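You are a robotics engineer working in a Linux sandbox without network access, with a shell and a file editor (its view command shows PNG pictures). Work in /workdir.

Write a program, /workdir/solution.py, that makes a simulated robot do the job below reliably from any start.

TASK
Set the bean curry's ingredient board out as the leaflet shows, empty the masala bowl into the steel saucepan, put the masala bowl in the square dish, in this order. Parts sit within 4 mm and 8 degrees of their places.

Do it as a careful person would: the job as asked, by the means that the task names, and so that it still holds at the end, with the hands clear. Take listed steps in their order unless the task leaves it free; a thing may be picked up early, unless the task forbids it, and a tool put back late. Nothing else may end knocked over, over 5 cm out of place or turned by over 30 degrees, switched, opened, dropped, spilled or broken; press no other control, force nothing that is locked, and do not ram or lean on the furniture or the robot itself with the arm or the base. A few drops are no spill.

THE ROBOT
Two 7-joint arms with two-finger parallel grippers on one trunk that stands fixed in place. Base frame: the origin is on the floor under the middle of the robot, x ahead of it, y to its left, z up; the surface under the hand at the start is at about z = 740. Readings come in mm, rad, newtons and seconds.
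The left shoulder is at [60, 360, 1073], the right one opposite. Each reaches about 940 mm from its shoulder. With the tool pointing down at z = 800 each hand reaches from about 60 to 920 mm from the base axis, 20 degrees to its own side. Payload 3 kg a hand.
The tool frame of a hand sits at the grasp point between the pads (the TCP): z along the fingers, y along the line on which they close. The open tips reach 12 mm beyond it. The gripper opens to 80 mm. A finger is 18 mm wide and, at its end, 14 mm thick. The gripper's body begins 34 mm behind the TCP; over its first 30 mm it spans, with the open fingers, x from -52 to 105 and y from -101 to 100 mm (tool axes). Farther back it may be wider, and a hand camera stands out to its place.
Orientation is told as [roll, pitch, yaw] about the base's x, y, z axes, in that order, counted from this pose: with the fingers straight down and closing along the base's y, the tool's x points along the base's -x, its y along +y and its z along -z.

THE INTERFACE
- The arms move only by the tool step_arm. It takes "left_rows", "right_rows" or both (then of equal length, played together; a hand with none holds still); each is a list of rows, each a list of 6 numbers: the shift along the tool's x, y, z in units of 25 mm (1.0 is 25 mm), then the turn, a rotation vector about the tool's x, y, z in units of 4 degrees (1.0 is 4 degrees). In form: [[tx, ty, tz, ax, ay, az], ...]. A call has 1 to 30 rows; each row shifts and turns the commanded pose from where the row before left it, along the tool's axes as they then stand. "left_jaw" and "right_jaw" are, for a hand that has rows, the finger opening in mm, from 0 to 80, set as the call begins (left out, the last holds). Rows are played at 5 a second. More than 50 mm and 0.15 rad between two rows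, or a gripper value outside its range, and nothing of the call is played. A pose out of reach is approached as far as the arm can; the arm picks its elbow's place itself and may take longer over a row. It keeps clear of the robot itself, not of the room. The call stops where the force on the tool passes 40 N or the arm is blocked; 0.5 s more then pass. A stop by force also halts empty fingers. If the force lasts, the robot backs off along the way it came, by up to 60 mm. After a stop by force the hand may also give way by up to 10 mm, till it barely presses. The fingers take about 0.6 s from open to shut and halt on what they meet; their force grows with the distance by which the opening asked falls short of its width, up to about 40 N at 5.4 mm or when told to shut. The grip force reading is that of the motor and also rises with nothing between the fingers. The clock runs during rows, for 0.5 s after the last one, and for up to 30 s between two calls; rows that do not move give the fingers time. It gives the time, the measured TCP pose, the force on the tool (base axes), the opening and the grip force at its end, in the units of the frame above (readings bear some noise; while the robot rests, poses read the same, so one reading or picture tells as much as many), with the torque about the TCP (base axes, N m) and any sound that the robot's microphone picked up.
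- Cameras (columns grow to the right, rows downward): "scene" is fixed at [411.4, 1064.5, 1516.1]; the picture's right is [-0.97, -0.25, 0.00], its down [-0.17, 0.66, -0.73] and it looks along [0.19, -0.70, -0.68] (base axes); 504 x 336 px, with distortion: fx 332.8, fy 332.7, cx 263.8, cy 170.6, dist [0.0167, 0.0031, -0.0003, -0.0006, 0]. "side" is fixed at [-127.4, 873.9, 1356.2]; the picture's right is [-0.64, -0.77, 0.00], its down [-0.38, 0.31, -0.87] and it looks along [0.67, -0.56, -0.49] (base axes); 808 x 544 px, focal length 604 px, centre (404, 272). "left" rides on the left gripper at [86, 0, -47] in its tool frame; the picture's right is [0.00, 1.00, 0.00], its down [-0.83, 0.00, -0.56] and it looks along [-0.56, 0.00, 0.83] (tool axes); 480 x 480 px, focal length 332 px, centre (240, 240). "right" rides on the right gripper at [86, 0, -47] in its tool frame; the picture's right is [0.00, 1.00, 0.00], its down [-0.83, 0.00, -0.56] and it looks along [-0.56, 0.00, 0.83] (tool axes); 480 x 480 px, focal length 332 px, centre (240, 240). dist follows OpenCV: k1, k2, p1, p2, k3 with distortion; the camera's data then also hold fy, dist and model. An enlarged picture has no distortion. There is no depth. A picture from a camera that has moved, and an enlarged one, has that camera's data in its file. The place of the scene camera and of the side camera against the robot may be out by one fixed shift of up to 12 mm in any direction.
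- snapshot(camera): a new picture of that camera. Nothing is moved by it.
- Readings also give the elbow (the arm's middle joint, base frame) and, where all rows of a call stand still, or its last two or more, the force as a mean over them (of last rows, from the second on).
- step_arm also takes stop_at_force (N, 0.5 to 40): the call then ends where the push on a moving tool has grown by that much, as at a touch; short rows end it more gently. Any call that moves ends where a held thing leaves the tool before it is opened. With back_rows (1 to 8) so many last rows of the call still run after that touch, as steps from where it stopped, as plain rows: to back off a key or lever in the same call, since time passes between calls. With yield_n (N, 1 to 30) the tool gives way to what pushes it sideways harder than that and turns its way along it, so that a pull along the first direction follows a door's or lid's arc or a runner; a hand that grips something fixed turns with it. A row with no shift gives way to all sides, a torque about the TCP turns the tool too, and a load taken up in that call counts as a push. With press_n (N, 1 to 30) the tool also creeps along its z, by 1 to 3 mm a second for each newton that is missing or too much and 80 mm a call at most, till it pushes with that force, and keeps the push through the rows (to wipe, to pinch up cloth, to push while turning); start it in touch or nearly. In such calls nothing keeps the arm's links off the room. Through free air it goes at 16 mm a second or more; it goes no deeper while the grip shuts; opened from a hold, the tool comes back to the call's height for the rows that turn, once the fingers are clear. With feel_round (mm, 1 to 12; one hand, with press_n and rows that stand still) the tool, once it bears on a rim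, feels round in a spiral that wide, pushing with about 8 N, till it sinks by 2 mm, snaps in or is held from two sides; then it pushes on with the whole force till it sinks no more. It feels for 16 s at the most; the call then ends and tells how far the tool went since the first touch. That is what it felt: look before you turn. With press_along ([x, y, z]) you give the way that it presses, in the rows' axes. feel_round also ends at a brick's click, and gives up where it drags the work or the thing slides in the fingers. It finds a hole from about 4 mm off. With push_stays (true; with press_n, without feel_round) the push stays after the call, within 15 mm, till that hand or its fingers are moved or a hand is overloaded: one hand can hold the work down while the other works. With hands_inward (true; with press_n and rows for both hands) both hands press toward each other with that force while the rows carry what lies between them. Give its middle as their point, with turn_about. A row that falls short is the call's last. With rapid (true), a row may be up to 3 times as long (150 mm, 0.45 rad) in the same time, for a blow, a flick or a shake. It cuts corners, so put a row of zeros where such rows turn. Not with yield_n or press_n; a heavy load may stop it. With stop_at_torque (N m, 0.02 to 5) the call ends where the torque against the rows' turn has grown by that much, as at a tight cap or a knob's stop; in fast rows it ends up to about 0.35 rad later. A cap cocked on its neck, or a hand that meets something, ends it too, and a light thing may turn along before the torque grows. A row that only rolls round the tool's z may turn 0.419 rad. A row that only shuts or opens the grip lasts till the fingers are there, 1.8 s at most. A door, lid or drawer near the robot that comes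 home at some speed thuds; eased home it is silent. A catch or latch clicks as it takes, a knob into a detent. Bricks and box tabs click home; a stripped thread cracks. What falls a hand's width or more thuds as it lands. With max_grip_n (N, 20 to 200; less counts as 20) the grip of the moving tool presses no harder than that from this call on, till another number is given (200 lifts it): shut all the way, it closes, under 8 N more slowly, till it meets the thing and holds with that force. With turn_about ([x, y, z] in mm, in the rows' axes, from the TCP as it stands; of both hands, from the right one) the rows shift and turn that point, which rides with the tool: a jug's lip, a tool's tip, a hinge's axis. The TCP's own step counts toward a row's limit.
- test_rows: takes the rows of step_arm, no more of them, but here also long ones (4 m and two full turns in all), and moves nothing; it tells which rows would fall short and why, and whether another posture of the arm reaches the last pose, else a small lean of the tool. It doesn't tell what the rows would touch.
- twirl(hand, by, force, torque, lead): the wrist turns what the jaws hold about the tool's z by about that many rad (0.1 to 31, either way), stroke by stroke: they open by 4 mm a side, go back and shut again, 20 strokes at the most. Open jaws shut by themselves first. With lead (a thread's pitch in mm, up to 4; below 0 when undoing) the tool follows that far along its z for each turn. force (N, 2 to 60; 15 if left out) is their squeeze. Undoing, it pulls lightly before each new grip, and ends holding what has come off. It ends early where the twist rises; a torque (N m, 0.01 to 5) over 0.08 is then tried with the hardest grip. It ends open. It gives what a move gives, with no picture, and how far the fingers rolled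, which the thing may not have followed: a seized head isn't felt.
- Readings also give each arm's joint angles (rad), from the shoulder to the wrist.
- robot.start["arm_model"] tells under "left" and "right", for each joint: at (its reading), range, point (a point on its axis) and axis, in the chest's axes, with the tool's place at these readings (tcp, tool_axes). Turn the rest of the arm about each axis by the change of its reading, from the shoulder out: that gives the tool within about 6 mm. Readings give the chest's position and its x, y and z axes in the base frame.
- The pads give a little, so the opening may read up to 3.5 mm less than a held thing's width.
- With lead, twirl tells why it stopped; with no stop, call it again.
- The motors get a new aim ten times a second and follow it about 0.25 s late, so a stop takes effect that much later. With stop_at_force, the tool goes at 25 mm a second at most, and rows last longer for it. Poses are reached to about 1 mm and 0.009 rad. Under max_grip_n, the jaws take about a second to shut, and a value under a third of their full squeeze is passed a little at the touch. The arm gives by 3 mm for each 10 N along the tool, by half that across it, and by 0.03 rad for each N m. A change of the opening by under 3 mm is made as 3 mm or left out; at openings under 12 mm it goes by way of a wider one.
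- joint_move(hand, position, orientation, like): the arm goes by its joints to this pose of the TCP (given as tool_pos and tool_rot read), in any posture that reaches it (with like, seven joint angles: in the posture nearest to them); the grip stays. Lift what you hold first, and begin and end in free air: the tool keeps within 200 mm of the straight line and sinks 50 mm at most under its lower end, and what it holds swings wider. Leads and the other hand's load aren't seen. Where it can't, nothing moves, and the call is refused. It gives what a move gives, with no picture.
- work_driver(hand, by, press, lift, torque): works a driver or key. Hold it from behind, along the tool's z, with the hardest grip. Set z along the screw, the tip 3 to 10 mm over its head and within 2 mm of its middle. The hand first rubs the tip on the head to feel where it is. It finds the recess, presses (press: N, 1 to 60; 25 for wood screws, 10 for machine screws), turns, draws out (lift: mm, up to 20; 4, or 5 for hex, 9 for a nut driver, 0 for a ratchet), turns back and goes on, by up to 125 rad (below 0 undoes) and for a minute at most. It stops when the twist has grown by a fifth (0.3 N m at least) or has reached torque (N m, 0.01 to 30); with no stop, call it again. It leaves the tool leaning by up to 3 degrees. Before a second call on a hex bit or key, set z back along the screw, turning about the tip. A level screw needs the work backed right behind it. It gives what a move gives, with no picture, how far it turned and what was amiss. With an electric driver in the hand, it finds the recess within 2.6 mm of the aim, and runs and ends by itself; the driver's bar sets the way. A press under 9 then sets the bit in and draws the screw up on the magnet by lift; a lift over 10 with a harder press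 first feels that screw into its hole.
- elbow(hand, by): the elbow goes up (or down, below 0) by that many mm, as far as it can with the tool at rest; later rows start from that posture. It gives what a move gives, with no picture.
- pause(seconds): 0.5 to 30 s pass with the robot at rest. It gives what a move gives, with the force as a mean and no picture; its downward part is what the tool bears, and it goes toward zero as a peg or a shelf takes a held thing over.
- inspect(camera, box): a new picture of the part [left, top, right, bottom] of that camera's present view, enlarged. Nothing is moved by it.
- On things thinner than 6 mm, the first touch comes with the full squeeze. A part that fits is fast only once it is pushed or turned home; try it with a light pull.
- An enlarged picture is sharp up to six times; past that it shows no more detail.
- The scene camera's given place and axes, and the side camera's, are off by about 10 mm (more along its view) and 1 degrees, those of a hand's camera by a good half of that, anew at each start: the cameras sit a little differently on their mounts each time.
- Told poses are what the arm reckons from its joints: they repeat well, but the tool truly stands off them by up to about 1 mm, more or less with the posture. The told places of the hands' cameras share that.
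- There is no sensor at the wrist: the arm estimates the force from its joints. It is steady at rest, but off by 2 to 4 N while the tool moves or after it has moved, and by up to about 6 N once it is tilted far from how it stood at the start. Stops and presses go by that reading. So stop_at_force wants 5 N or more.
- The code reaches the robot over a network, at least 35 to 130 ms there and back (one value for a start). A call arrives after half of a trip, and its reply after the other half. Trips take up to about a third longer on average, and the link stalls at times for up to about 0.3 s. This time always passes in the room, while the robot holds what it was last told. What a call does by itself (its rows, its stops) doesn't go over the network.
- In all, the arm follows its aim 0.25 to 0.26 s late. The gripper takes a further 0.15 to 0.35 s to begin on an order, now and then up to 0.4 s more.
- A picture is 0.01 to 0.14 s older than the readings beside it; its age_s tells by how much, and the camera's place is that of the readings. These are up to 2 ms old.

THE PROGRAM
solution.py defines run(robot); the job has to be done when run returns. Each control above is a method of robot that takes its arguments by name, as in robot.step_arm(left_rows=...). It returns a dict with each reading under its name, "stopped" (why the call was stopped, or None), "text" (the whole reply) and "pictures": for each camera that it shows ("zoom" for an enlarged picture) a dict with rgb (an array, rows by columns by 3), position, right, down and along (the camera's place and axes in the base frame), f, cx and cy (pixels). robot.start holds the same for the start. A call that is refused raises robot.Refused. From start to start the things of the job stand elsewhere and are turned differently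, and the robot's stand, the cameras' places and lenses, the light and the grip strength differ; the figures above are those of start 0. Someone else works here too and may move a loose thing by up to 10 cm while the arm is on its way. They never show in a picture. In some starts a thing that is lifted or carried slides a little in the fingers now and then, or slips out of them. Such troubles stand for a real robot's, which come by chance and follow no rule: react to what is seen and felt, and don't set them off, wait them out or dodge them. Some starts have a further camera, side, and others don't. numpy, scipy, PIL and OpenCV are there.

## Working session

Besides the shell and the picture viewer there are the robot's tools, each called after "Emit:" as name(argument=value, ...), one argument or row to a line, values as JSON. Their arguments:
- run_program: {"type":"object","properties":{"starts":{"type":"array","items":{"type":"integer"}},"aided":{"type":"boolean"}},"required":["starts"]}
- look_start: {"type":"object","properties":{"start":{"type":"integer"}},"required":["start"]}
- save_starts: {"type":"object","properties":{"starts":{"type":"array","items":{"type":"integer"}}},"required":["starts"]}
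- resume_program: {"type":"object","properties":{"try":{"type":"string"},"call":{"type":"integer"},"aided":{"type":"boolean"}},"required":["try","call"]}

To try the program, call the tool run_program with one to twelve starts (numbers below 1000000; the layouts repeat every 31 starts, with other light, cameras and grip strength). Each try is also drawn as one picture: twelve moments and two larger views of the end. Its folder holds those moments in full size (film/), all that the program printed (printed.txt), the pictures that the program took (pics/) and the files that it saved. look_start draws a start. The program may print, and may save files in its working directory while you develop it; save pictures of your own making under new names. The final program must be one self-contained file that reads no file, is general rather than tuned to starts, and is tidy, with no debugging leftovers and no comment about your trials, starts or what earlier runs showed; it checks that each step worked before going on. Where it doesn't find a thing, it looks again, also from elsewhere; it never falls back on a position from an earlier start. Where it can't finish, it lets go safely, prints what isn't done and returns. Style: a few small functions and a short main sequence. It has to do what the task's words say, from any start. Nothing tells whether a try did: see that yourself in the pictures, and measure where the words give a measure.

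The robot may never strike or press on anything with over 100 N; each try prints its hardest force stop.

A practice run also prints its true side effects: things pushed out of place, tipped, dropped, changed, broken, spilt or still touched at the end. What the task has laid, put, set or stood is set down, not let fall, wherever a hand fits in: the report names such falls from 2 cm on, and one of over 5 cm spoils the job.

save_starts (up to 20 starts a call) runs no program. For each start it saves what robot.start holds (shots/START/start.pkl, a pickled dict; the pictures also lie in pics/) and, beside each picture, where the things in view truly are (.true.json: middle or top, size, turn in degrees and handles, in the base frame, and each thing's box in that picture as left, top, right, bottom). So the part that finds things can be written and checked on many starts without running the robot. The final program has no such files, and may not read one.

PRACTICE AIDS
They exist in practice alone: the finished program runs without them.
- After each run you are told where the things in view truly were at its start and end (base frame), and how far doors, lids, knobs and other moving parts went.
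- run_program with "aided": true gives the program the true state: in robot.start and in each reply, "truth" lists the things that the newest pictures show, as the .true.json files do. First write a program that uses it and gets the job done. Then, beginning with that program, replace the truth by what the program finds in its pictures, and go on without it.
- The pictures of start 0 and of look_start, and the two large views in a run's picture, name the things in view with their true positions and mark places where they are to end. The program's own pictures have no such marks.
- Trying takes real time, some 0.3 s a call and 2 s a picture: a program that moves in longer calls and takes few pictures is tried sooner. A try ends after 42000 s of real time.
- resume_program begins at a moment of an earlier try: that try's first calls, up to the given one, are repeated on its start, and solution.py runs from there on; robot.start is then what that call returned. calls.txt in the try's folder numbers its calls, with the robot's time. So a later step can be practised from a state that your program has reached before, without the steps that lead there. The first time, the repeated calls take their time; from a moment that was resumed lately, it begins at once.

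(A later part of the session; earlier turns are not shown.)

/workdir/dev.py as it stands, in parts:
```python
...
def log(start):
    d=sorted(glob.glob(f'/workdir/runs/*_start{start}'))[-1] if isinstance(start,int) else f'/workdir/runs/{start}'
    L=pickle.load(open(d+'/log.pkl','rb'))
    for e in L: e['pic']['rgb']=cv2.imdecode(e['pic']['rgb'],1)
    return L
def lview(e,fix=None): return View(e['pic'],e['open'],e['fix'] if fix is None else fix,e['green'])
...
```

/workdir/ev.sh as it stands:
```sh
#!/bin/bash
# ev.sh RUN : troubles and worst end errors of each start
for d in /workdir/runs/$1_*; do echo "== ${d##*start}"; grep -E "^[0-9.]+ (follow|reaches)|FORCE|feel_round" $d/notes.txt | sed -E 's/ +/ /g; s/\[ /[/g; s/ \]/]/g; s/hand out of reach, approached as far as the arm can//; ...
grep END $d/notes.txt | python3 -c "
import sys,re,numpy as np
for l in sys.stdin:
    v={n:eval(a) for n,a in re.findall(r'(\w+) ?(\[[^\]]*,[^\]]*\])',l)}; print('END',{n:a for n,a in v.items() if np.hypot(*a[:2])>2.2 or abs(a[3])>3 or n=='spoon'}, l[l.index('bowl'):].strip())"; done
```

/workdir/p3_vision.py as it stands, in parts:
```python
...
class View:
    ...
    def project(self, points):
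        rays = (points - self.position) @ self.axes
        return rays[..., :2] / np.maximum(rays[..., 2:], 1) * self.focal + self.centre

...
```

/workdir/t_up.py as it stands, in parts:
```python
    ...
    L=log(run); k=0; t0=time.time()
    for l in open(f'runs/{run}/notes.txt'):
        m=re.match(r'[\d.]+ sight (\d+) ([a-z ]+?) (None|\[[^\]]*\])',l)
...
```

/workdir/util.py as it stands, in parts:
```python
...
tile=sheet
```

Emit:
run_program(
  starts=[113,93,98,101,110,121],
  aided=true,
)

```text
start 113: the program ran to its end; ended at 594 s after 404 calls; force stops 0; side effects: none; picture: runs/020_start113/film.png
truly, at the start (base frame, mm): ingredient board middle [543.0, 24.0, 749.0], turned -85.0 degrees; curry spoon middle [562.0, 284.0, 747.0], turned -9.0 degrees; oil cruet middle [753.0, 243.0, 797.0], turned 128.0 degrees; pepper grinder middle [722.0, 92.0, 795.0], turned 106.0 degrees; salt cellar middle [743.0, 487.0, 776.0], turned 141.0 degrees; tomato jug middle [761.0, -33.0, 778.0], turned -64.0 degrees; chickpea pot middle [648.0, 375.0, 765.0], turned -165.0 degrees; butter bean pot middle [532.0, 378.0, 765.0], turned -109.0 degrees; baked bean pot middle [810.0, 353.0, 765.0], turned 157.0 degrees; chilli dish middle [488.0, 520.0, 755.0], turned -72.0 degrees; masala bowl middle [468.0, -251.0, 757.0], turned 111.0 degrees; steel saucepan middle [727.0, -399.0, 789.0], turned -99.0 degrees; saucer top [528.0, -421.0, 744.0], turned -126.0 degrees; cork mat middle [698.0, -272.0, 744.0], turned -90.0 degrees
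truly, at the end (base frame, mm): ingredient board middle [543.0, 25.0, 749.0], turned -85.0 degrees; curry spoon middle [458.0, 18.0, 758.0], turned -85.0 degrees; oil cruet middle [616.0, 161.0, 808.0], turned 143.0 degrees; pepper grinder middle [623.0, 79.0, 806.0], turned 111.0 degrees; salt cellar middle [629.0, 0.0, 787.0], turned 136.0 degrees; tomato jug middle [638.0, -97.0, 789.0], turned -85.0 degrees; chickpea pot middle [529.0, 154.0, 776.0], turned 169.0 degrees; butter bean pot middle [535.0, 68.0, 776.0], turned -115.0 degrees; baked bean pot middle [543.0, -18.0, 776.0], turned 152.0 degrees; chilli dish middle [550.0, -104.0, 766.0], turned -26.0 degrees; masala bowl middle [527.0, -420.0, 761.0], turned 132.0 degrees; steel saucepan middle [727.0, -400.0, 789.0], turned -99.0 degrees; saucer top [528.0, -421.0, 744.0], turned -126.0 degrees; square dish middle [528.0, -421.0, 746.0], turned -126.0 degrees
Done.

start 93: the program ran to its end; ended at 599 s after 403 calls; force stops 0; side effects: none; picture: runs/020_start93/film.png
truly, at the start (base frame, mm): ingredient board middle [568.0, 249.0, 749.0], turned -94.0 degrees; curry spoon middle [417.0, 578.0, 747.0], turned 94.0 degrees; oil cruet middle [758.0, 377.0, 797.0], turned -7.0 degrees; pepper grinder middle [775.0, 276.0, 795.0], turned -3.0 degrees; salt cellar middle [790.0, 546.0, 776.0], turned -102.0 degrees; tomato jug middle [797.0, 142.0, 778.0], turned -179.0 degrees; chickpea pot middle [508.0, 506.0, 765.0], turned -135.0 degrees; butter bean pot middle [542.0, 609.0, 765.0], turned -118.0 degrees; baked bean pot middle [648.0, 618.0, 765.0], turned -63.0 degrees; chilli dish middle [757.0, 471.0, 755.0], turned 178.0 degrees; masala bowl middle [654.0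, -31.0, 757.0], turned 20.0 degrees; steel saucepan middle [733.0, -226.0, 795.0], turned -19.0 degrees; saucer top [477.0, -164.0, 744.0], turned -99.0 degrees; square dish middle [477.0, -164.0, 746.0], turned -99.0 degrees
truly, at the end (base frame, mm): ingredient board middle [568.0, 249.0, 749.0], turned -94.0 degrees; curry spoon middle [483.0, 255.0, 758.0], turned -94.0 degrees; oil cruet middle [662.0, 372.0, 808.0], turned -11.0 degrees; pepper grinder middle [655.0, 290.0, 806.0], turned -7.0 degrees; salt cellar middle [651.0, 212.0, 787.0], turned -76.0 degrees; tomato jug middle [643.0, 114.0, 789.0], turned -94.0 degrees; chickpea pot middle [574.0, 378.0, 776.0], turned -119.0 degrees; butter bean pot middle [568.0, 293.0, 776.0], turned -112.0 degrees; baked bean pot middle [562.0, 206.0, 776.0], turned -27.0 degrees; chilli dish middle [556.0, 121.0, 766.0], turned -7.0 degrees; masala bowl middle [478.0, -165.0, 761.0], turned -160.0 degrees; steel saucepan middle [733.0, -226.0, 795.0], turned -19.0 degrees; saucer top [477.0, -164.0, 744.0], turned -99.0 degrees
Done.

start 98: the program ran to its end; ended at 696 s after 427 calls; force stops 0; side effects: none; picture: runs/020_start98/film.png
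truly, at the start (base frame, mm): ingredient board middle [667.0, 63.0, 749.0], turned -89.0 degrees; curry spoon middle [565.0, 289.0, 747.0], turned 3.0 degrees; oil cruet middle [736.0, 531.0, 797.0], turned -10.0 degrees; pepper grinder middle [878.0, 203.0, 795.0], turned 172.0 degrees; salt cellar middle [631.0, 372.0, 776.0], turned 117.0 degrees; tomato jug middle [853.0, 52.0, 778.0], turned 103.0 degrees; chickpea pot middle [748.0, 303.0, 765.0], turned -68.0 degrees; butter bean pot middle [539.0, 374.0, 765.0], turned -61.0 degrees; baked bean pot middle [869.0, 439.0, 765.0], turned -140.0 degrees; chilli dish middle [621.0, 490.0, 755.0], turned 151.0 degrees; masala bowl middle [508.0, -213.0, 757.0], turned -45.0 degrees; steel saucepan middle [778.0, -366.0, 795.0], turned -83.0 degrees; saucer top [549.0, -363.0, 744.0], turned -92.0 degrees; cork mat middle [720.0, -279.0, 744.0], turned -98.0 degrees; square dish middle [549.0, -363.0, 746.0], turned -92.0 degrees
truly, at the end (base frame, mm): ingredient board middle [667.0, 63.0, 749.0], turned -89.0 degrees; curry spoon middle [581.0, 62.0, 758.0], turned -89.0 degrees; oil cruet middle [750.0, 193.0, 808.0], turned -19.0 degrees; pepper grinder middle [751.0, 112.0, 806.0], turned -168.0 degrees; salt cellar middle [752.0, 33.0, 787.0], turned 138.0 degrees; tomato jug middle [753.0, -66.0, 789.0], turned -90.0 degrees; chickpea pot middle [662.0, 193.0, 776.0], turned -28.0 degrees; butter bean pot middle [663.0, 106.0, 776.0], turned -110.0 degrees; baked bean pot middle [663.0, 20.0, 776.0], turned -139.0 degrees; chilli dish middle [665.0, -65.0, 766.0], turned -149.0 degrees; masala bowl middle [550.0, -364.0, 761.0], turned -35.0 degrees; steel saucepan middle [778.0, -366.0, 795.0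], turned -83.0 degrees; saucer top [549.0, -363.0, 744.0], turned -92.0 degrees; square dish middle [549.0, -363.0, 746.0], turned -92.0 degrees
Done.

start 101: the program ran to its end; ended at 701 s after 446 calls; force stops 0; side effects: none; picture: runs/020_start101/film.png
truly, at the start (base frame, mm): ingredient board middle [676.0, -61.0, 749.0], turned -89.0 degrees; curry spoon middle [688.0, 170.0, 747.0], turned -3.0 degrees; oil cruet middle [857.0, 412.0, 797.0], turned -77.0 degrees; pepper grinder middle [888.0, 194.0, 795.0], turned -134.0 degrees; salt cellar middle [866.0, 19.0, 776.0], turned -168.0 degrees; tomato jug middle [898.0, -89.0, 778.0], turned -160.0 degrees; chickpea pot middle [688.0, 462.0, 765.0], turned -36.0 degrees; butter bean pot middle [542.0, 257.0, 765.0], turned -9.0 degrees; baked bean pot middle [836.0, 302.0, 765.0], turned -4.0 degrees; chilli dish middle [681.0, 328.0, 755.0], turned -15.0 degrees; masala bowl middle [553.0, -346.0, 757.0], turned -113.0 degrees; steel saucepan middle [864.0, -492.0, 788.0], turned -74.0 degrees; saucer top [565.0, -466.0, 744.0], turned -96.0 degrees
truly, at the end (base frame, mm): ingredient board middle [676.0, -61.0, 749.0], turned -88.0 degrees; curry spoon middle [590.0, -63.0, 758.0], turned -88.0 degrees; oil cruet middle [757.0, 71.0, 808.0], turned -147.0 degrees; pepper grinder middle [758.0, -10.0, 806.0], turned -133.0 degrees; salt cellar middle [760.0, -89.0, 787.0], turned 44.0 degrees; tomato jug middle [763.0, -187.0, 789.0], turned -89.0 degrees; chickpea pot middle [669.0, 68.0, 776.0], turned -65.0 degrees; butter bean pot middle [672.0, -18.0, 776.0], turned -17.0 degrees; baked bean pot middle [674.0, -105.0, 776.0], turned -2.0 degrees; chilli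 dish middle [676.0, -190.0, 766.0], turned 57.0 degrees; masala bowl middle [564.0, -466.0, 761.0], turned -143.0 degrees; steel saucepan middle [864.0, -492.0, 788.0], turned -74.0 degrees; saucer top [565.0, -466.0, 744.0], turned -96.0 degrees; square dish middle [565.0, -466.0, 746.0], turned -96.0 degrees
Trouble: the jug is no longer where it was.
Done.

start 110: the program ran to its end; ended at 599 s after 413 calls; force stops 0; side effects: none; picture: runs/020_start110/film.png
truly, at the start (base frame, mm): ingredient board middle [541.0, 5.0, 749.0], turned -92.0 degrees; curry spoon middle [600.0, 238.0, 747.0], turned 0.0 degrees; oil cruet middle [755.0, -32.0, 797.0], turned -49.0 degrees; pepper grinder middle [447.0, 415.0, 795.0], turned 87.0 degrees; salt cellar middle [850.0, 347.0, 776.0], turned 42.0 degrees; tomato jug middle [770.0, 71.0, 778.0], turned 165.0 degrees; chickpea pot middle [794.0, 159.0, 765.0], turned -82.0 degrees; butter bean pot middle [460.0, 326.0, 765.0], turned -104.0 degrees; baked bean pot middle [643.0, 313.0, 765.0], turned -75.0 degrees; chilli dish middle [599.0, 473.0, 755.0], turned 95.0 degrees; masala bowl middle [437.0, -244.0, 757.0], turned -64.0 degrees; steel saucepan middle [841.0, -371.0, 787.0], turned -15.0 degrees; saucer top [514.0, -386.0, 744.0], turned -80.0 degrees
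truly, at the end (base frame, mm): ingredient board middle [541.0, 5.0, 749.0], turned -92.0 degrees; curry spoon middle [455.0, 8.0, 758.0], turned -92.0 degrees; oil cruet middle [629.0, 132.0, 808.0], turned -141.0 degrees; pepper grinder middle [626.0, 49.0, 806.0], turned 85.0 degrees; salt cellar middle [624.0, -28.0, 787.0], turned 60.0 degrees; tomato jug middle [620.0, -128.0, 789.0], turned -92.0 degrees; chickpea pot middle [541.0, 135.0, 776.0], turned 46.0 degrees; butter bean pot middle [540.0, 48.0, 776.0], turned -76.0 degrees; baked bean pot middle [536.0, -38.0, 776.0], turned 3.0 degrees; chilli dish middle [534.0, -124.0, 766.0], turned 73.0 degrees; masala bowl middle [515.0, -385.0, 761.0], turned -74.0 degrees; steel saucepan middle [841.0, -371.0, 787.0], turned -15.0 degrees; saucer top [514.0, -386.0, 744.0], turned -80.0 degrees; square dish middle [514.0, -386.0, 746.0], turned -80.0 degrees
Done.

start 121: the program ran to its end; ended at 609 s after 419 calls; force stops 0; side effects: none; picture: runs/020_start121/film.png
truly, at the start (base frame, mm): ingredient board middle [610.0, 67.0, 749.0], turned -89.0 degrees; curry spoon middle [630.0, 299.0, 747.0], turned 1.0 degrees; oil cruet middle [852.0, 127.0, 797.0], turned 119.0 degrees; pepper grinder middle [689.0, 371.0, 795.0], turned 20.0 degrees; salt cellar middle [848.0, 236.0, 776.0], turned -51.0 degrees; tomato jug middle [838.0, -13.0, 778.0], turned 90.0 degrees; chickpea pot middle [607.0, 445.0, 765.0], turned 4.0 degrees; butter bean pot middle [551.0, 550.0, 765.0], turned 157.0 degrees; baked bean pot middle [866.0, 337.0, 765.0], turned -72.0 degrees; chilli dish middle [709.0, 561.0, 755.0], turned 161.0 degrees; masala bowl middle [568.0, -203.0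, 757.0], turned -39.0 degrees; steel saucepan middle [825.0, -312.0, 792.0], turned 10.0 degrees; saucer top [553.0, -374.0, 744.0], turned -98.0 degrees
truly, at the end (base frame, mm): ingredient board middle [610.0, 67.0, 749.0], turned -89.0 degrees; curry spoon middle [524.0, 65.0, 758.0], turned -89.0 degrees; oil cruet middle [692.0, 196.0, 808.0], turned 41.0 degrees; pepper grinder middle [693.0, 116.0, 806.0], turned 11.0 degrees; salt cellar middle [695.0, 38.0, 787.0], turned -17.0 degrees; tomato jug middle [697.0, -63.0, 789.0], turned -90.0 degrees; chickpea pot middle [604.0, 195.0, 776.0], turned 26.0 degrees; butter bean pot middle [606.0, 110.0, 776.0], turned 168.0 degrees; baked bean pot middle [607.0, 24.0, 776.0], turned -61.0 degrees; chilli dish middle [609.0, -62.0, 766.0], turned -128.0 degrees; masala bowl middle [553.0, -372.0, 761.0], turned -59.0 degrees; steel saucepan middle [826.0, -312.0, 792.0], turned 10.0 degrees; saucer top [553.0, -374.0, 744.0], turned -98.0 degrees; square dish middle [553.0, -374.0, 746.0], turned -98.0 degrees
Trouble: the chickpeas is not in the hand.
Done.
```

```bash
cd /workdir; ./ev.sh 020 160; for d in runs/020_*; do echo ${d##*start} $(grep -E "^[0-9.]+ lower" $d/notes.txt | awk '{print $3}') '|' $(grep -E "fit_board (13|19) " $d/notes.txt | sed -E 's/.*\] ([0-9.]+) ERR/\1/; s/ +/ /g' | sed -n '3p;6p'); done; grep -h sight_glass runs/019*/notes.txt runs/020*/notes.txt | sed -E 's/.*(array\([^)]*\)), np.float64\(([0-9.]+)\)\)/\2/; s/ +/ /g' | tr '\n' ';'; grep -hE "sight [0-9]+ pan" runs/019*/notes.txt runs/020*/notes.txt | sed -E 's/.*ERR//; s/ +/ /g' | tr '\n' ' '
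```

```text
== 101
END {'spoon': [-1.0, -0.0, 758.0, 0.0]} bowl [-1.  0.] 761.0
== 110
END {'spoon': [0.0, -0.1, 758.0, 0.0]} bowl [1. 1.] 761.0
== 113
END {'spoon': [-0.4, 0.7, 758.0, 0.0]} bowl [-1.  1.] 761.0
== 121
255.0 press_down {'feel_round': 4} [698.1 -51.3 813. 221.1 -20.4] it sank and bears again, or is held fro
372.1 follow [607. 445.4 821.5 0.1 0.1] [606.8 445.5 822.3 0. 0.] stopped in row 3 (left hand): the held thing left the tool []
END {'spoon': [0.5, -0.0, 758.0, 0.0]} bowl [0. 2.] 761.0
== 93
END {'spoon': [-0.1, 0.8, 758.0, 0.0]} bowl [ 1. -1.] 761.0
== 98
317.7 press_down {'feel_round': 4} [752.8 -55. 808.9 130.2 -0.4] it sank and bears again, or is held fro
END {'spoon': [-0.5, -0.0, 758.0, 0.0]} bowl [ 1. -1.] 761.0
101 0.2 0.3 -0.2 0.0 -0.1 0.0 0.2 0.0 0.0 0.7 0.0 | 0.98 [-1.2 0.7 0.5] 1.0 [-0. -0.2 0.5]
110 0.0 0.1 0.0 -0.2 0.1 -0.4 0.2 0.1 -0.1 0.7 -0.2 | 0.99 [1.9 0. 0. ] 1.0 [-0.2 0.8 0.1]
113 0.2 0.0 -0.2 -0.7 -0.3 -0.1 -0.8 -0.7 0.6 0.0 | 0.99 [ 0.6 -0.2 -0.4] 0.86 [ 0.2 2.4 -0.1]
121 0.3 0.3 5.5 0.4 0.1 0.0 -0.2 0.1 0.4 0.4 | 1.0 [ 0.5 -0.9 -0. ] 0.99 [-0.5 -0.2 0. ]
93 0.0 0.2 0.2 0.0 0.0 4.6 4.9 -0.1 -0.4 1.0 | 0.98 [-1.4 -0.3 0.1] 0.99 [0.2 0.5 0. ]
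98 0.0 0.2 0.2 6.6 0.0 0.1 -0.1 -0.9 0.2 0.3 0.1 | 0.99 [ 1.2 -1.3 -0.2] 0.98 [-0.7 -1.8 -0.5]
0.35 ERR [1.3 1.4 0. ];598.2 sight_glass 70 None None;0.28 ERR [-0.5 -1.8 0. ];0.43 ERR [0.9 1.5 0. ];0.42 ERR [1. 1.8 0. ];0.27 ERR [-1.2 1.3 -0. ];0.43 ERR [-0.5 2.1 -0. ];0.31 ERR [-0.4 2.1 0. ];0.32 ERR [ 0.3 0.9 -0. ];0.33 ERR [-0.5 1.7 -0. ];0.4 ERR [ 0.2 2.6 -0. ];0.48 ERR [-1.3 1.4 0. ];597.5 sight_glass 72 None None;618.7 sight_glass 73 None None;0.37 ERR [-1.2 -0.7 -0. ];690.3 sight_glass 80 None None;0.35 ERR [-2.3 -0. 0. ];0.28 ERR [1. 1. 0.];564.3 sight_glass 74 None None;0.51 ERR [ 1.6 -1.6 -0. ];0.45 ERR [0.1 0.3 0. ];0.66 ERR [-2.5 0.3 -0. ];0.42 ERR [-0.9 -0.3 0. ]; [0.6 0.1 0. ]  [ 3.4 -1.6 -0. ]  [-1.4 -1.9 0. ]  [ 2.5 -4.3 0. ]  [-0.4 -1.6 0. ]  [ 1.9 0.3 -0. ]  [ 1.2 -0.9 -0. ]  [ 3. -2.4 0. ]  [1.4 1. 0. ]  [ 3.5 -6.6 0. ]  [ 0.2 0.1 -0. ]  [ 2.3 -2.4 -0. ]  [-0.8 -1.1 0. ]  [-1.2 -0.7 0. ]  [ 2.3 -3.9 -0. ]  [ 1.1 -1.3 0. ]  [ 5.9 -4.9 0. ]  [ 0.1 2.1 -0. ]  [ 5.5 0.8 -0. ]  [1.1 1.3 0. ]  [ 6. -2.7 0. ]  [ 0. -0.6 0. ]  [4.4 0.9 0. ]  [ 0.7 1.8 -0. ]  [ 3.7 -3.4 -0. ]  [-1.4 0.9 -0. ]  [ 4.2 -1.5 0. ]  [ 1.1 1. -0. ]  [ 5.2 -1.6 -0. ]  [ 0.1 -2.3 0. ]  [ 3.9 -6.9 0. ]  [ 0.7 -2.2 -0. ]  [ 6.6 -3.4 -0. ]  [ 0. -0.6 -0. ]  [ 2. -3.5 -0. ]  [ 0.5 -3. -0. ]  [ 4.2 -5.2 -0. ] 
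```

```bash
cd /workdir; cat > t1.py <<'EOF'
from dev import *
import re
ims=[]
for run in sorted(glob.glob('runs/019_*')+glob.glob('runs/020_*')):
    L=log(run[5:])
    for l in open(f'{run}/notes.txt'):
        m=re.match(r'[\d.]+ sight_glass (\d+) (None)?',l)
        if m:
            e=L[int(m[1])]; v=lview(e); u=np.int32(v.project(e['world']['dish'][:3]+[0,0,15])); im=cv2.copyMakeBorder(e['pic']['rgb'],100,100,100,100,0)[u[1]+10:u[1]+190,u[0]+10:u[0]+190]
            im=cv2.resize(im,(240,240),interpolation=cv2.INTER_CUBIC); cv2.putText(im,run[-3:]+(' None' if m[2] else '')+f" {e['pose'][4]:.0f}",(5,18),0,.6,(255,255,0),2); ims.append(im)
tile(ims,6,'a')
EOF
python3 t1.py
```

```text
(no output)
```

View /workdir/v/a.png

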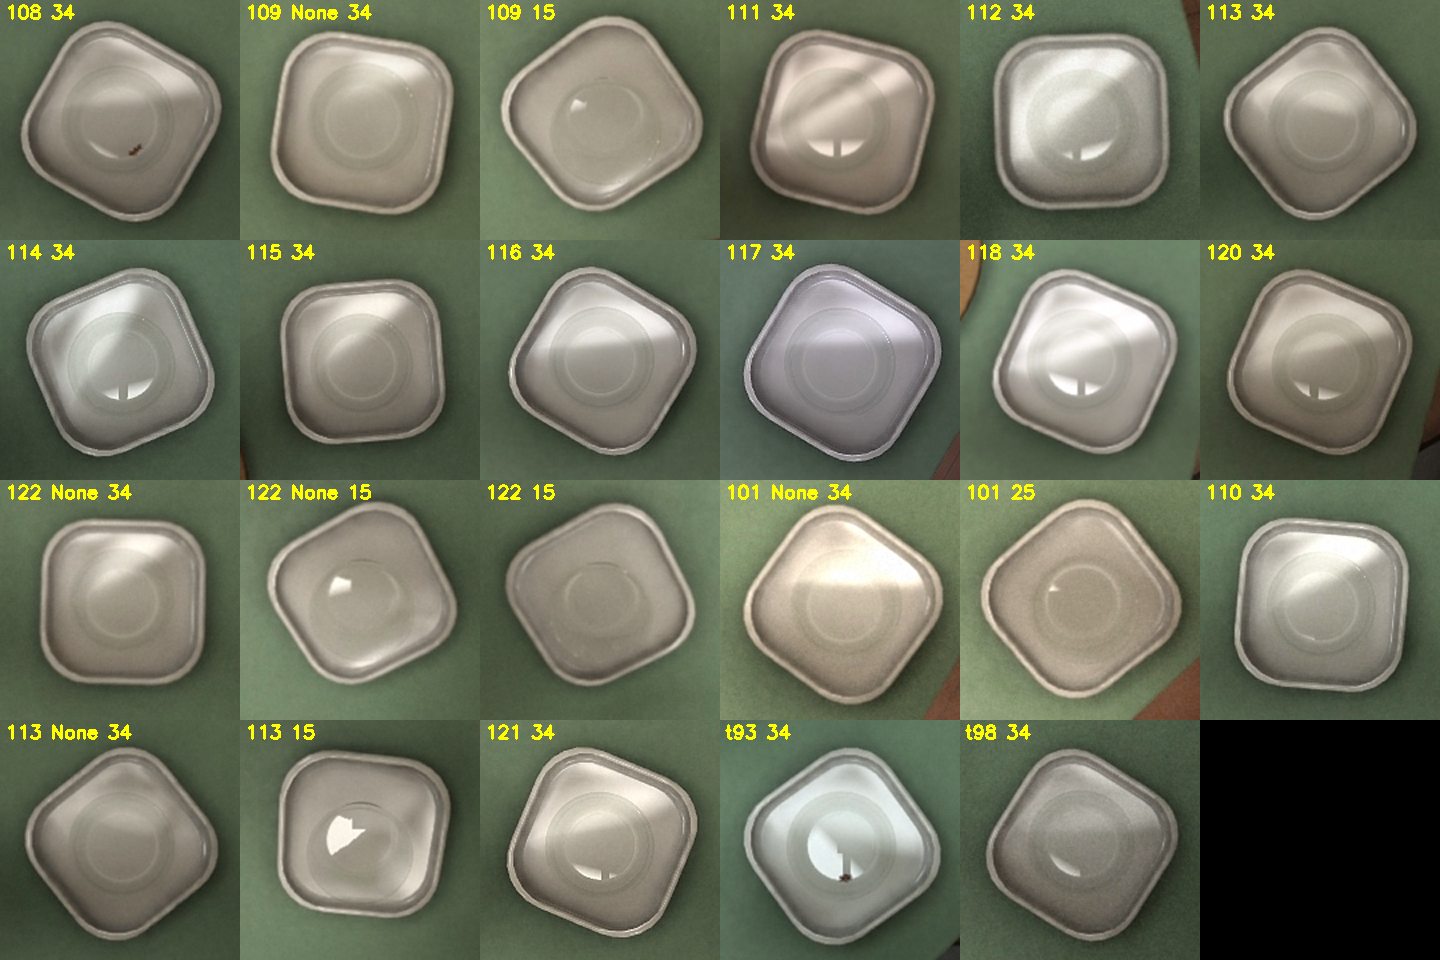

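```bash
cd /workdir && ls && wc -l p*.py && cat build.sh
```

```text
__pycache__
build.sh
data
dev.py
e1.py
ed.py
ev.sh
exp1.py
exp2.py
exp3.py
f_edge.py
fake.py
fix5_left.npy
leaflets.pkl
lib0.py
lib1.py
lie_data.py
m_board.py
m_col.py
m_leaf.py
m_prof.py
mkdata.py
n.sh
o1.txt
o2.txt
p1_head.py
p2_models.py
p2_old.py
p3_old.py
p3_vision.py
p4_plan.py
p5_arm.py
p6_task.py
p9_dev.py
pics
plan0.py
runs
shots
solution.py
start0
t1.py
t_cal.py
t_cal2.py
t_edge.py
t_find.py
t_fine.py
t_hover.py
t_lie.py
t_lie2.py
t_lie3.py
t_lie4.py
t_more.py
t_plan.py
t_plan2.py
t_plan3.py
t_sight.py
t_survey.py
t_up.py
t_why.py
t_why2.py
util.py
v
vis0.py
vis1.py
x_test.py
x_topple.py
   99 p1_head.py
  132 p2_models.py
  129 p2_old.py
  270 p3_old.py
  271 p3_vision.py
  251 p4_plan.py
   98 p5_arm.py
  414 p6_task.py
   59 p9_dev.py
   94 plan0.py
 1817 total
#!/bin/bash
# build.sh [dev] [extra file]
cd /workdir; cat p1_head.py p2_models.py p3_vision.py p4_plan.py p5_arm.py p6_task.py > solution.py
if [ "$1" = dev ]; then cat p9_dev.py $2 >> solution.py; fi
python3 -m py_compile solution.py && wc -l solution.py
```

```bash
cd /workdir && cat p1_head.py p2_models.py
```

```text
"""Set out the curry's ingredient board, empty the masala into the pan, put its bowl in the dish.

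Units are mm and degrees in the base frame. A pose is [x, y, z, yaw, lean]: a turn about the
vertical, then a tilt about the turned y axis. A thing's pose is that of the middle of its foot.
"""
import copy

import cv2
import numpy as np
from scipy.optimize import least_squares
from scipy.spatial import ConvexHull
from scipy.spatial.transform import Rotation

RNG = np.random.default_rng(0)
TABLE = 740.0


class Trouble(Exception):
    """A step did not work."""


class BoardMoved(Trouble):
    """The board has to be found again."""


# ---------------------------------------------------------------- geometry

def axes(poses):
    """Rotation matrices of one or many poses."""
    return Rotation.from_euler('ZY', np.asarray(poses, float)[..., 3:5], degrees=True).as_matrix()


def placed(points, poses):
    """Points (n, 3) of a thing's own frame, in the base frame at each of the poses."""
    poses = np.asarray(poses, float)
    return np.asarray(points, float) @ np.swapaxes(axes(poses), -1, -2) + poses[..., None, :3]


def shifted(pose, x=0.0, y=0.0, z=0.0):
    """The pose, moved along its own axes."""
    return np.r_[placed([[x, y, z]], pose)[0], pose[3:]]


def raised(poses, by):
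    return np.asarray(poses, float) + [0, 0, by, 0, 0]


def wrapped(angle):
    return (angle + 180) % 360 - 180


def grid(*ranges):
    return np.stack(np.meshgrid(*ranges, indexing='ij'), -1).reshape(-1, len(ranges)).astype(float)


def ring(radius, z, count=8, x=0, y=0, start=0):
    a = np.radians(start) + np.linspace(0, 2 * np.pi, count, endpoint=False)
    return np.c_[x + radius * np.cos(a), y + radius * np.sin(a), np.full(count, float(z))]


def disc(radius, z, x=0):
    return np.vstack([ring(radius, z, 7, x), ring(radius / 2, z, 3, x)])


def wall(radius, low, high):
    return np.vstack([ring(radius, low), ring(radius, high, start=22)])


def frame(a, b, z):
    return np.vstack([grid(np.linspace(-a, a, 5) * .85, [-b, b], [z]),
                      grid([-a, a], np.linspace(-b, b, 4) * .85, [z])])


def sheet(across, up):
    """Points on the face of the leaning leaflet."""
    return grid(across, up) @ [[1, 0, 0], [0, .574, .819]]


def hoop(radius, z, count=36, x=0, y=0):
    """Short strokes (n, 2, 3) round a circle."""
    return np.stack([ring(radius, z, count, x, y), ring(radius, z, count, x, y, .5)], 1)


def strokes(corners, step=6):
    """Short strokes (n, 2, 3) along a chain of lines."""
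    out = []
    for a, b in zip(np.array(corners[:-1], float), np.array(corners[1:], float)):
        length = np.linalg.norm(b - a)
        middles = np.linspace(a, b, 2 * max(1, int(length / step)) + 1)[1::2]
        out += [(p, p + .2 * (b - a) / length) for p in middles]
    return np.array(out)


def oblong(a, b, corner, z, step):
    """Strokes along the straight sides of a rectangle with round corners, clockwise."""
    u, v = a - corner, b - corner
    sides = [(-u, b, u, b), (a, v, a, -v), (u, -b, -u, -b), (-a, -v, -a, v)]
    return np.vstack([strokes([(x0, y0, z), (x1, y1, z)], step) for x0, y0, x1, y1 in sides])


# ---------------------------------------------------------------- the things

# The leaflet's order, and each place on the board.
PLACES = {'pepper': (-47, 84), 'oil': (-129, 84), 'jug': (119, 84), 'salt': (31, 84),
          'butter beans': (-43, -4), 'chickpeas': (-129, -4), 'chilli': (129, -4),
          'baked beans': (43, -4), 'spoon': (0, -86)}
POTS = ('butter beans', 'chickpeas', 'baked beans')
POINTING = ('jug', 'spoon')                         # their turn on the board matters
TALL = ('pepper', 'oil', 'salt', 'jug', *POTS)      # can be stood up again if they fall over
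BOARD_TOP, POCKET_FLOOR, DISH_FLOOR = 18, 11, 4
POCKET_RADIUS = {'pepper': 21.5, 'oil': 21, 'jug': 26, 'salt': 20.5, 'chilli': 25.4,
                 **dict.fromkeys(POTS, 26.4)}

# Height of the grasp over the foot, and the width there.
GRIP = {'pepper': (86, 39), 'oil': (100, 21), 'jug': (58, 54), 'salt': (47, 37), 'chilli': (24, 55),
        'bowl': (27, 57), 'spoon': (14.5, 13), **dict.fromkeys(POTS, (37, 56))}

# Room that a thing takes up, as upright cylinders (x, radius, height).
SOLID = {'pepper': [(0, 20.5, 103), (0, 6, 111)], 'oil': [(0, 20, 76), (0, 15, 86), (0, 11, 114)],
         'jug': [(0, 28, 75), (34, 6, 68), (42, 6, 68), (-27, 6, 75)], 'salt': [(0, 19.5, 72)],
         'chilli': [(0, 28, 30)], 'bowl': [(0, 29, 35)], 'dish': [(0, 60, 12)],
         'spoon': [(x, 7, 14) for x in range(-113, 70, 14)] + [(85, 21, 14), (99, 21, 14)],
         'pan': [(0, 84, 112)] + [(x, 15, 125) for x in range(90, 215, 20)],
         **dict.fromkeys(POTS, [(0, 29, 50)])}

# Outlines of round things, as cones (radius and height below, radius and height above, rim shows).
CONES = {'pepper': [(19.8, 0, 19.5, 26, 0), (16, 46, 19, 70, 0), (19, 82, 18.7, 94, 1), (4, 105, 3.5, 110, 1)],
         'oil': [(20, 2, 19.8, 30, 0), (18, 34, 18, 62, 1), (10, 99.5, 9.9, 113.5, 1)],
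         'jug': [(25, 1.5, 27.7, 74, 1), (21.8, 4, 24, 57, 1)],
         'salt': [(19.5, 2, 19.2, 36, 0), (15.3, 43, 15.5, 44, 0), (15.8, 50.5, 14, 69, 1)],
         'chilli': [(23.8, 1, 27.5, 29.5, 1), (24.6, 29, 24.6, 29, 1)],
         'bowl': [(23, 1, 29, 35, 1), (21, 7, 21, 7, 1)],
         'pan': [(77, 90, 77, 90, 1)],
         **dict.fromkeys(POTS, [(24.7, 1, 28.9, 49, 1), (25.8, 49, 25.8, 49, 1)])}
SLOT = [(-122.5, -94.2), (57, -94.2), (57, -109), (122.5, -109), (122.5, -63), (57, -63), (57, -77.8),
        (-122.5, -77.8), (-122.5, -94.2)]
EDGES = {'board': np.vstack([hoop(r, BOARD_TOP, 36, *PLACES[n]) for n, r in POCKET_RADIUS.items()]
                            + [strokes([(*p, BOARD_TOP) for p in SLOT]), oblong(180, 122, 15, BOARD_TOP, 9)]),
         'spoon': np.vstack([strokes([(63, 5.6, 7), (-40, 6.8, 7), (-120.7, 6.8, 7), (-120.7, -6.8, 7),
                                      (-40, -6.8, 7), (63, -5.6, 7)], 8),
                             hoop(21, 11.5) * [1.37, 1, 1] + [91.2, 0, 0]]),
         'dish': np.vstack([oblong(49.5, 49.5, 22, 11, 5), oblong(46, 46, 22, 11.5, 5)])}
JUG_HANDLE = strokes([(29, 3.4, 66), (45, 3.4, 64), (46.5, 0, 62), (45, -3.4, 64), (29, -3.4, 66)], 1.5)

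# Colours are log(red / green), log(blue / green) and log(brightness), less those of the table.
# A patch is seen from above ('top'), from the side that it faces ('wall'), or lacks the colour ('not').
GREEN, WOOD, WHITE, STEEL = (0, 0, -.1), (.41, -.24, .15), (.18, .1, .2), (.17, .12, -.6)


def pot_patches(outside, beans):
    return [(wall(27, 15, 40), outside, 'wall'), (disc(16, 42), beans, 'top'), (ring(40, 50), beans, 'not')]


PATCHES = {
    'pepper': [(wall(19, 12, 55), (.25, -.06, -1.06), 'wall'), (ring(14, 97), (.33, .02, -.85), 'top'),
               (ring(34, 90), (.25, -.02, -1), 'not')],
    'oil': [(wall(18, 15, 42), (.25, -.47, -.34), 'wall'), (disc(13, 62), (.32, -.65, -.05), 'top'),
            (disc(6, 114), (.41, -.16, .06), 'top'), (ring(30, 62), (.35, -.6, -.15), 'not')],
    'jug': [(wall(22, 15, 45), (.42, -.02, -.46), 'wall'), (disc(18, 58), (.78, -.12, -.25), 'top'),
            (ring(38, 58), (.6, -.1, -.3), 'not')],
    'salt': [(wall(18, 12, 36), (.18, .06, -.09), 'wall'), (disc(10, 70), (.19, .17, .3), 'top'),
             (ring(32, 60), WHITE, 'not')],
    'butter beans': pot_patches((-.08, .27, -.58), (.34, -.19, .14)),
    'chickpeas': pot_patches((.27, -.42, -.37), (.46, -.69, -.09)),
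    'baked beans': pot_patches((.12, .07, -.09), (.57, -.23, -.09)),
    'chilli': [(wall(26, 8, 22), (-.04, -.04, -.45), 'wall'), (disc(15, 22), (.62, -.12, -.75), 'top'),
               (ring(25.5, 30, 12), (.14, .08, -.05), 'top'), (ring(40, 30), (.5, -.1, -.6), 'not')],
    'spoon': [(disc(14, 8, 92), WOOD, 'top'), (grid(range(-110, 60, 20), [0], [10]), WOOD, 'top'),
              (np.vstack([grid(range(-110, 60, 40), [-16, 16], [7]), grid([-130, 130], [0], [7]),
                          grid([92], [-29, 29], [7])]), WOOD, 'not')],
    'bowl': [(disc(15, 10), (.63, -.32, -.73), 'top'), (ring(30, 10, 12), (.03, .02, -.12), 'top')],
    'dish': [(disc(34, 4), (.19, .16, .43), 'top'), (ring(70, 0, 12), GREEN, 'top')],
    'pan': [(disc(35, 16), (.22, -.14, .3), 'top'), (ring(72, 90, 12), STEEL, 'top'),
            (ring(100, 100, 12), STEEL, 'not'), (grid(range(120, 200, 12), [0], [100]), (.15, .12, -1.1), 'top')],
    'board': [(frame(170, 114, 18), WOOD, 'top'), (frame(192, 134, 18), WOOD, 'not')],
    'leaflet': [(sheet(np.linspace(-200, 200, 11), [5, 22]), WHITE, 'top'),
                (sheet([-203, 203], range(20, 200, 30)), WHITE, 'top'),
                (grid(np.linspace(-200, 200, 11), [-12], [0]), GREEN, 'top'),
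                (sheet([-225, 225], [5, 30, 60]), GREEN, 'top')],
}

# For long things: the patches of a round part that is sought first, and its place along the thing.
ANYWHERE = {'board': grid(range(400, 850, 22), range(-300, 450, 22), [TABLE], range(-180, 0, 15), [0]),
            'leaflet': grid(range(650, 1150, 14), range(-300, 600, 25), [TABLE], range(-114, -60, 8), [0])}
MARKS = {'spoon': ([(disc(14, 8), WOOD, 'top'), (ring(32, 7), WOOD, 'not')], 92), 'pan': (PATCHES['pan'][:3], 0)}
SEARCH_ORDER = ('dish', 'pan', 'spoon', 'oil', 'jug', 'bowl', 'chickpeas', 'baked beans', 'butter beans',
                'chilli', 'salt', 'pepper')          # those that are hardest to mistake come first
LEEWAY = {'spoon': (10, 3), 'dish': (14, 45), 'pan': (22, 0)}      # shift and turn that colours leave open
COLOURED_LENGTH = {'pepper': 100, 'oil': 61, 'jug': 57, 'salt': 48, **dict.fromkeys(POTS, 50)}
LEAST_SHARPNESS = {'bowl': .4, 'jug': .55, 'pan': .5, 'spoon': 1.05}


def side_patches(name):
    """The patches of a thing that lies on its side, where more light falls on its wall."""
    radius, length = SOLID[name][0][1], COLOURED_LENGTH[name]
    colour = np.multiply(PATCHES[name][0][1], [1.2, 1.2, 1]) + [.02, .04, .38]
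    along, across = np.linspace(8, length - 6, 5), np.array([-.5, 0, .5]) * radius
    back = grid([-.75 * radius], across, along)
    around = np.vstack([grid([0], [-radius - 8, radius + 8], along), grid([-.5 * radius], across, [-14, length + 14])])
    return [(back, colour, 'top'), (around, colour, 'not'), (back, GREEN, 'not')]


def place_of(name, board):
    return shifted(board, *PLACES[name], POCKET_FLOOR)


def body(name, margin=0):
    """Points on a thing's hull in its own frame, sixteen for each of its convex parts."""
    if name == 'leaflet':
        face = sheet([-215 - margin, 215 + margin], np.linspace(-margin, 330, 4))
        return np.vstack([face, face * [1, 1, 0]])
    return np.vstack([ring(r + margin, z, x=x) for x, r, top in SOLID[name] for z in (0, top)])


def over_board(poses, board):
    return (abs((poses[..., :3] - board[:3]) @ axes(board))[..., :2] < [180, 122]).all(-1)


def resting(name, poses, world):
    """The poses at the height of what lies under them."""
    poses = np.array(poses, float)
    spine = placed(grid([0], [0], np.linspace(0, SOLID[name][0][2], 4)), poses)
    floor = BOARD_TOP * over_board(spine, world['board']).mean(-1)
    if name in PLACES:
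        off = np.linalg.norm((poses - place_of(name, world['board']))[..., :2], axis=-1)
        floor = np.where(off < 8, POCKET_FLOOR, floor)
    if name == 'bowl' and 'dish' in world:
        floor = np.where(np.linalg.norm((poses - world['dish'])[..., :2], axis=-1) < 25, DISH_FLOOR, floor)
    poses[..., 2] = TABLE + floor + SOLID[name][0][1] * (poses[..., 4] > 45)
    return poses
```

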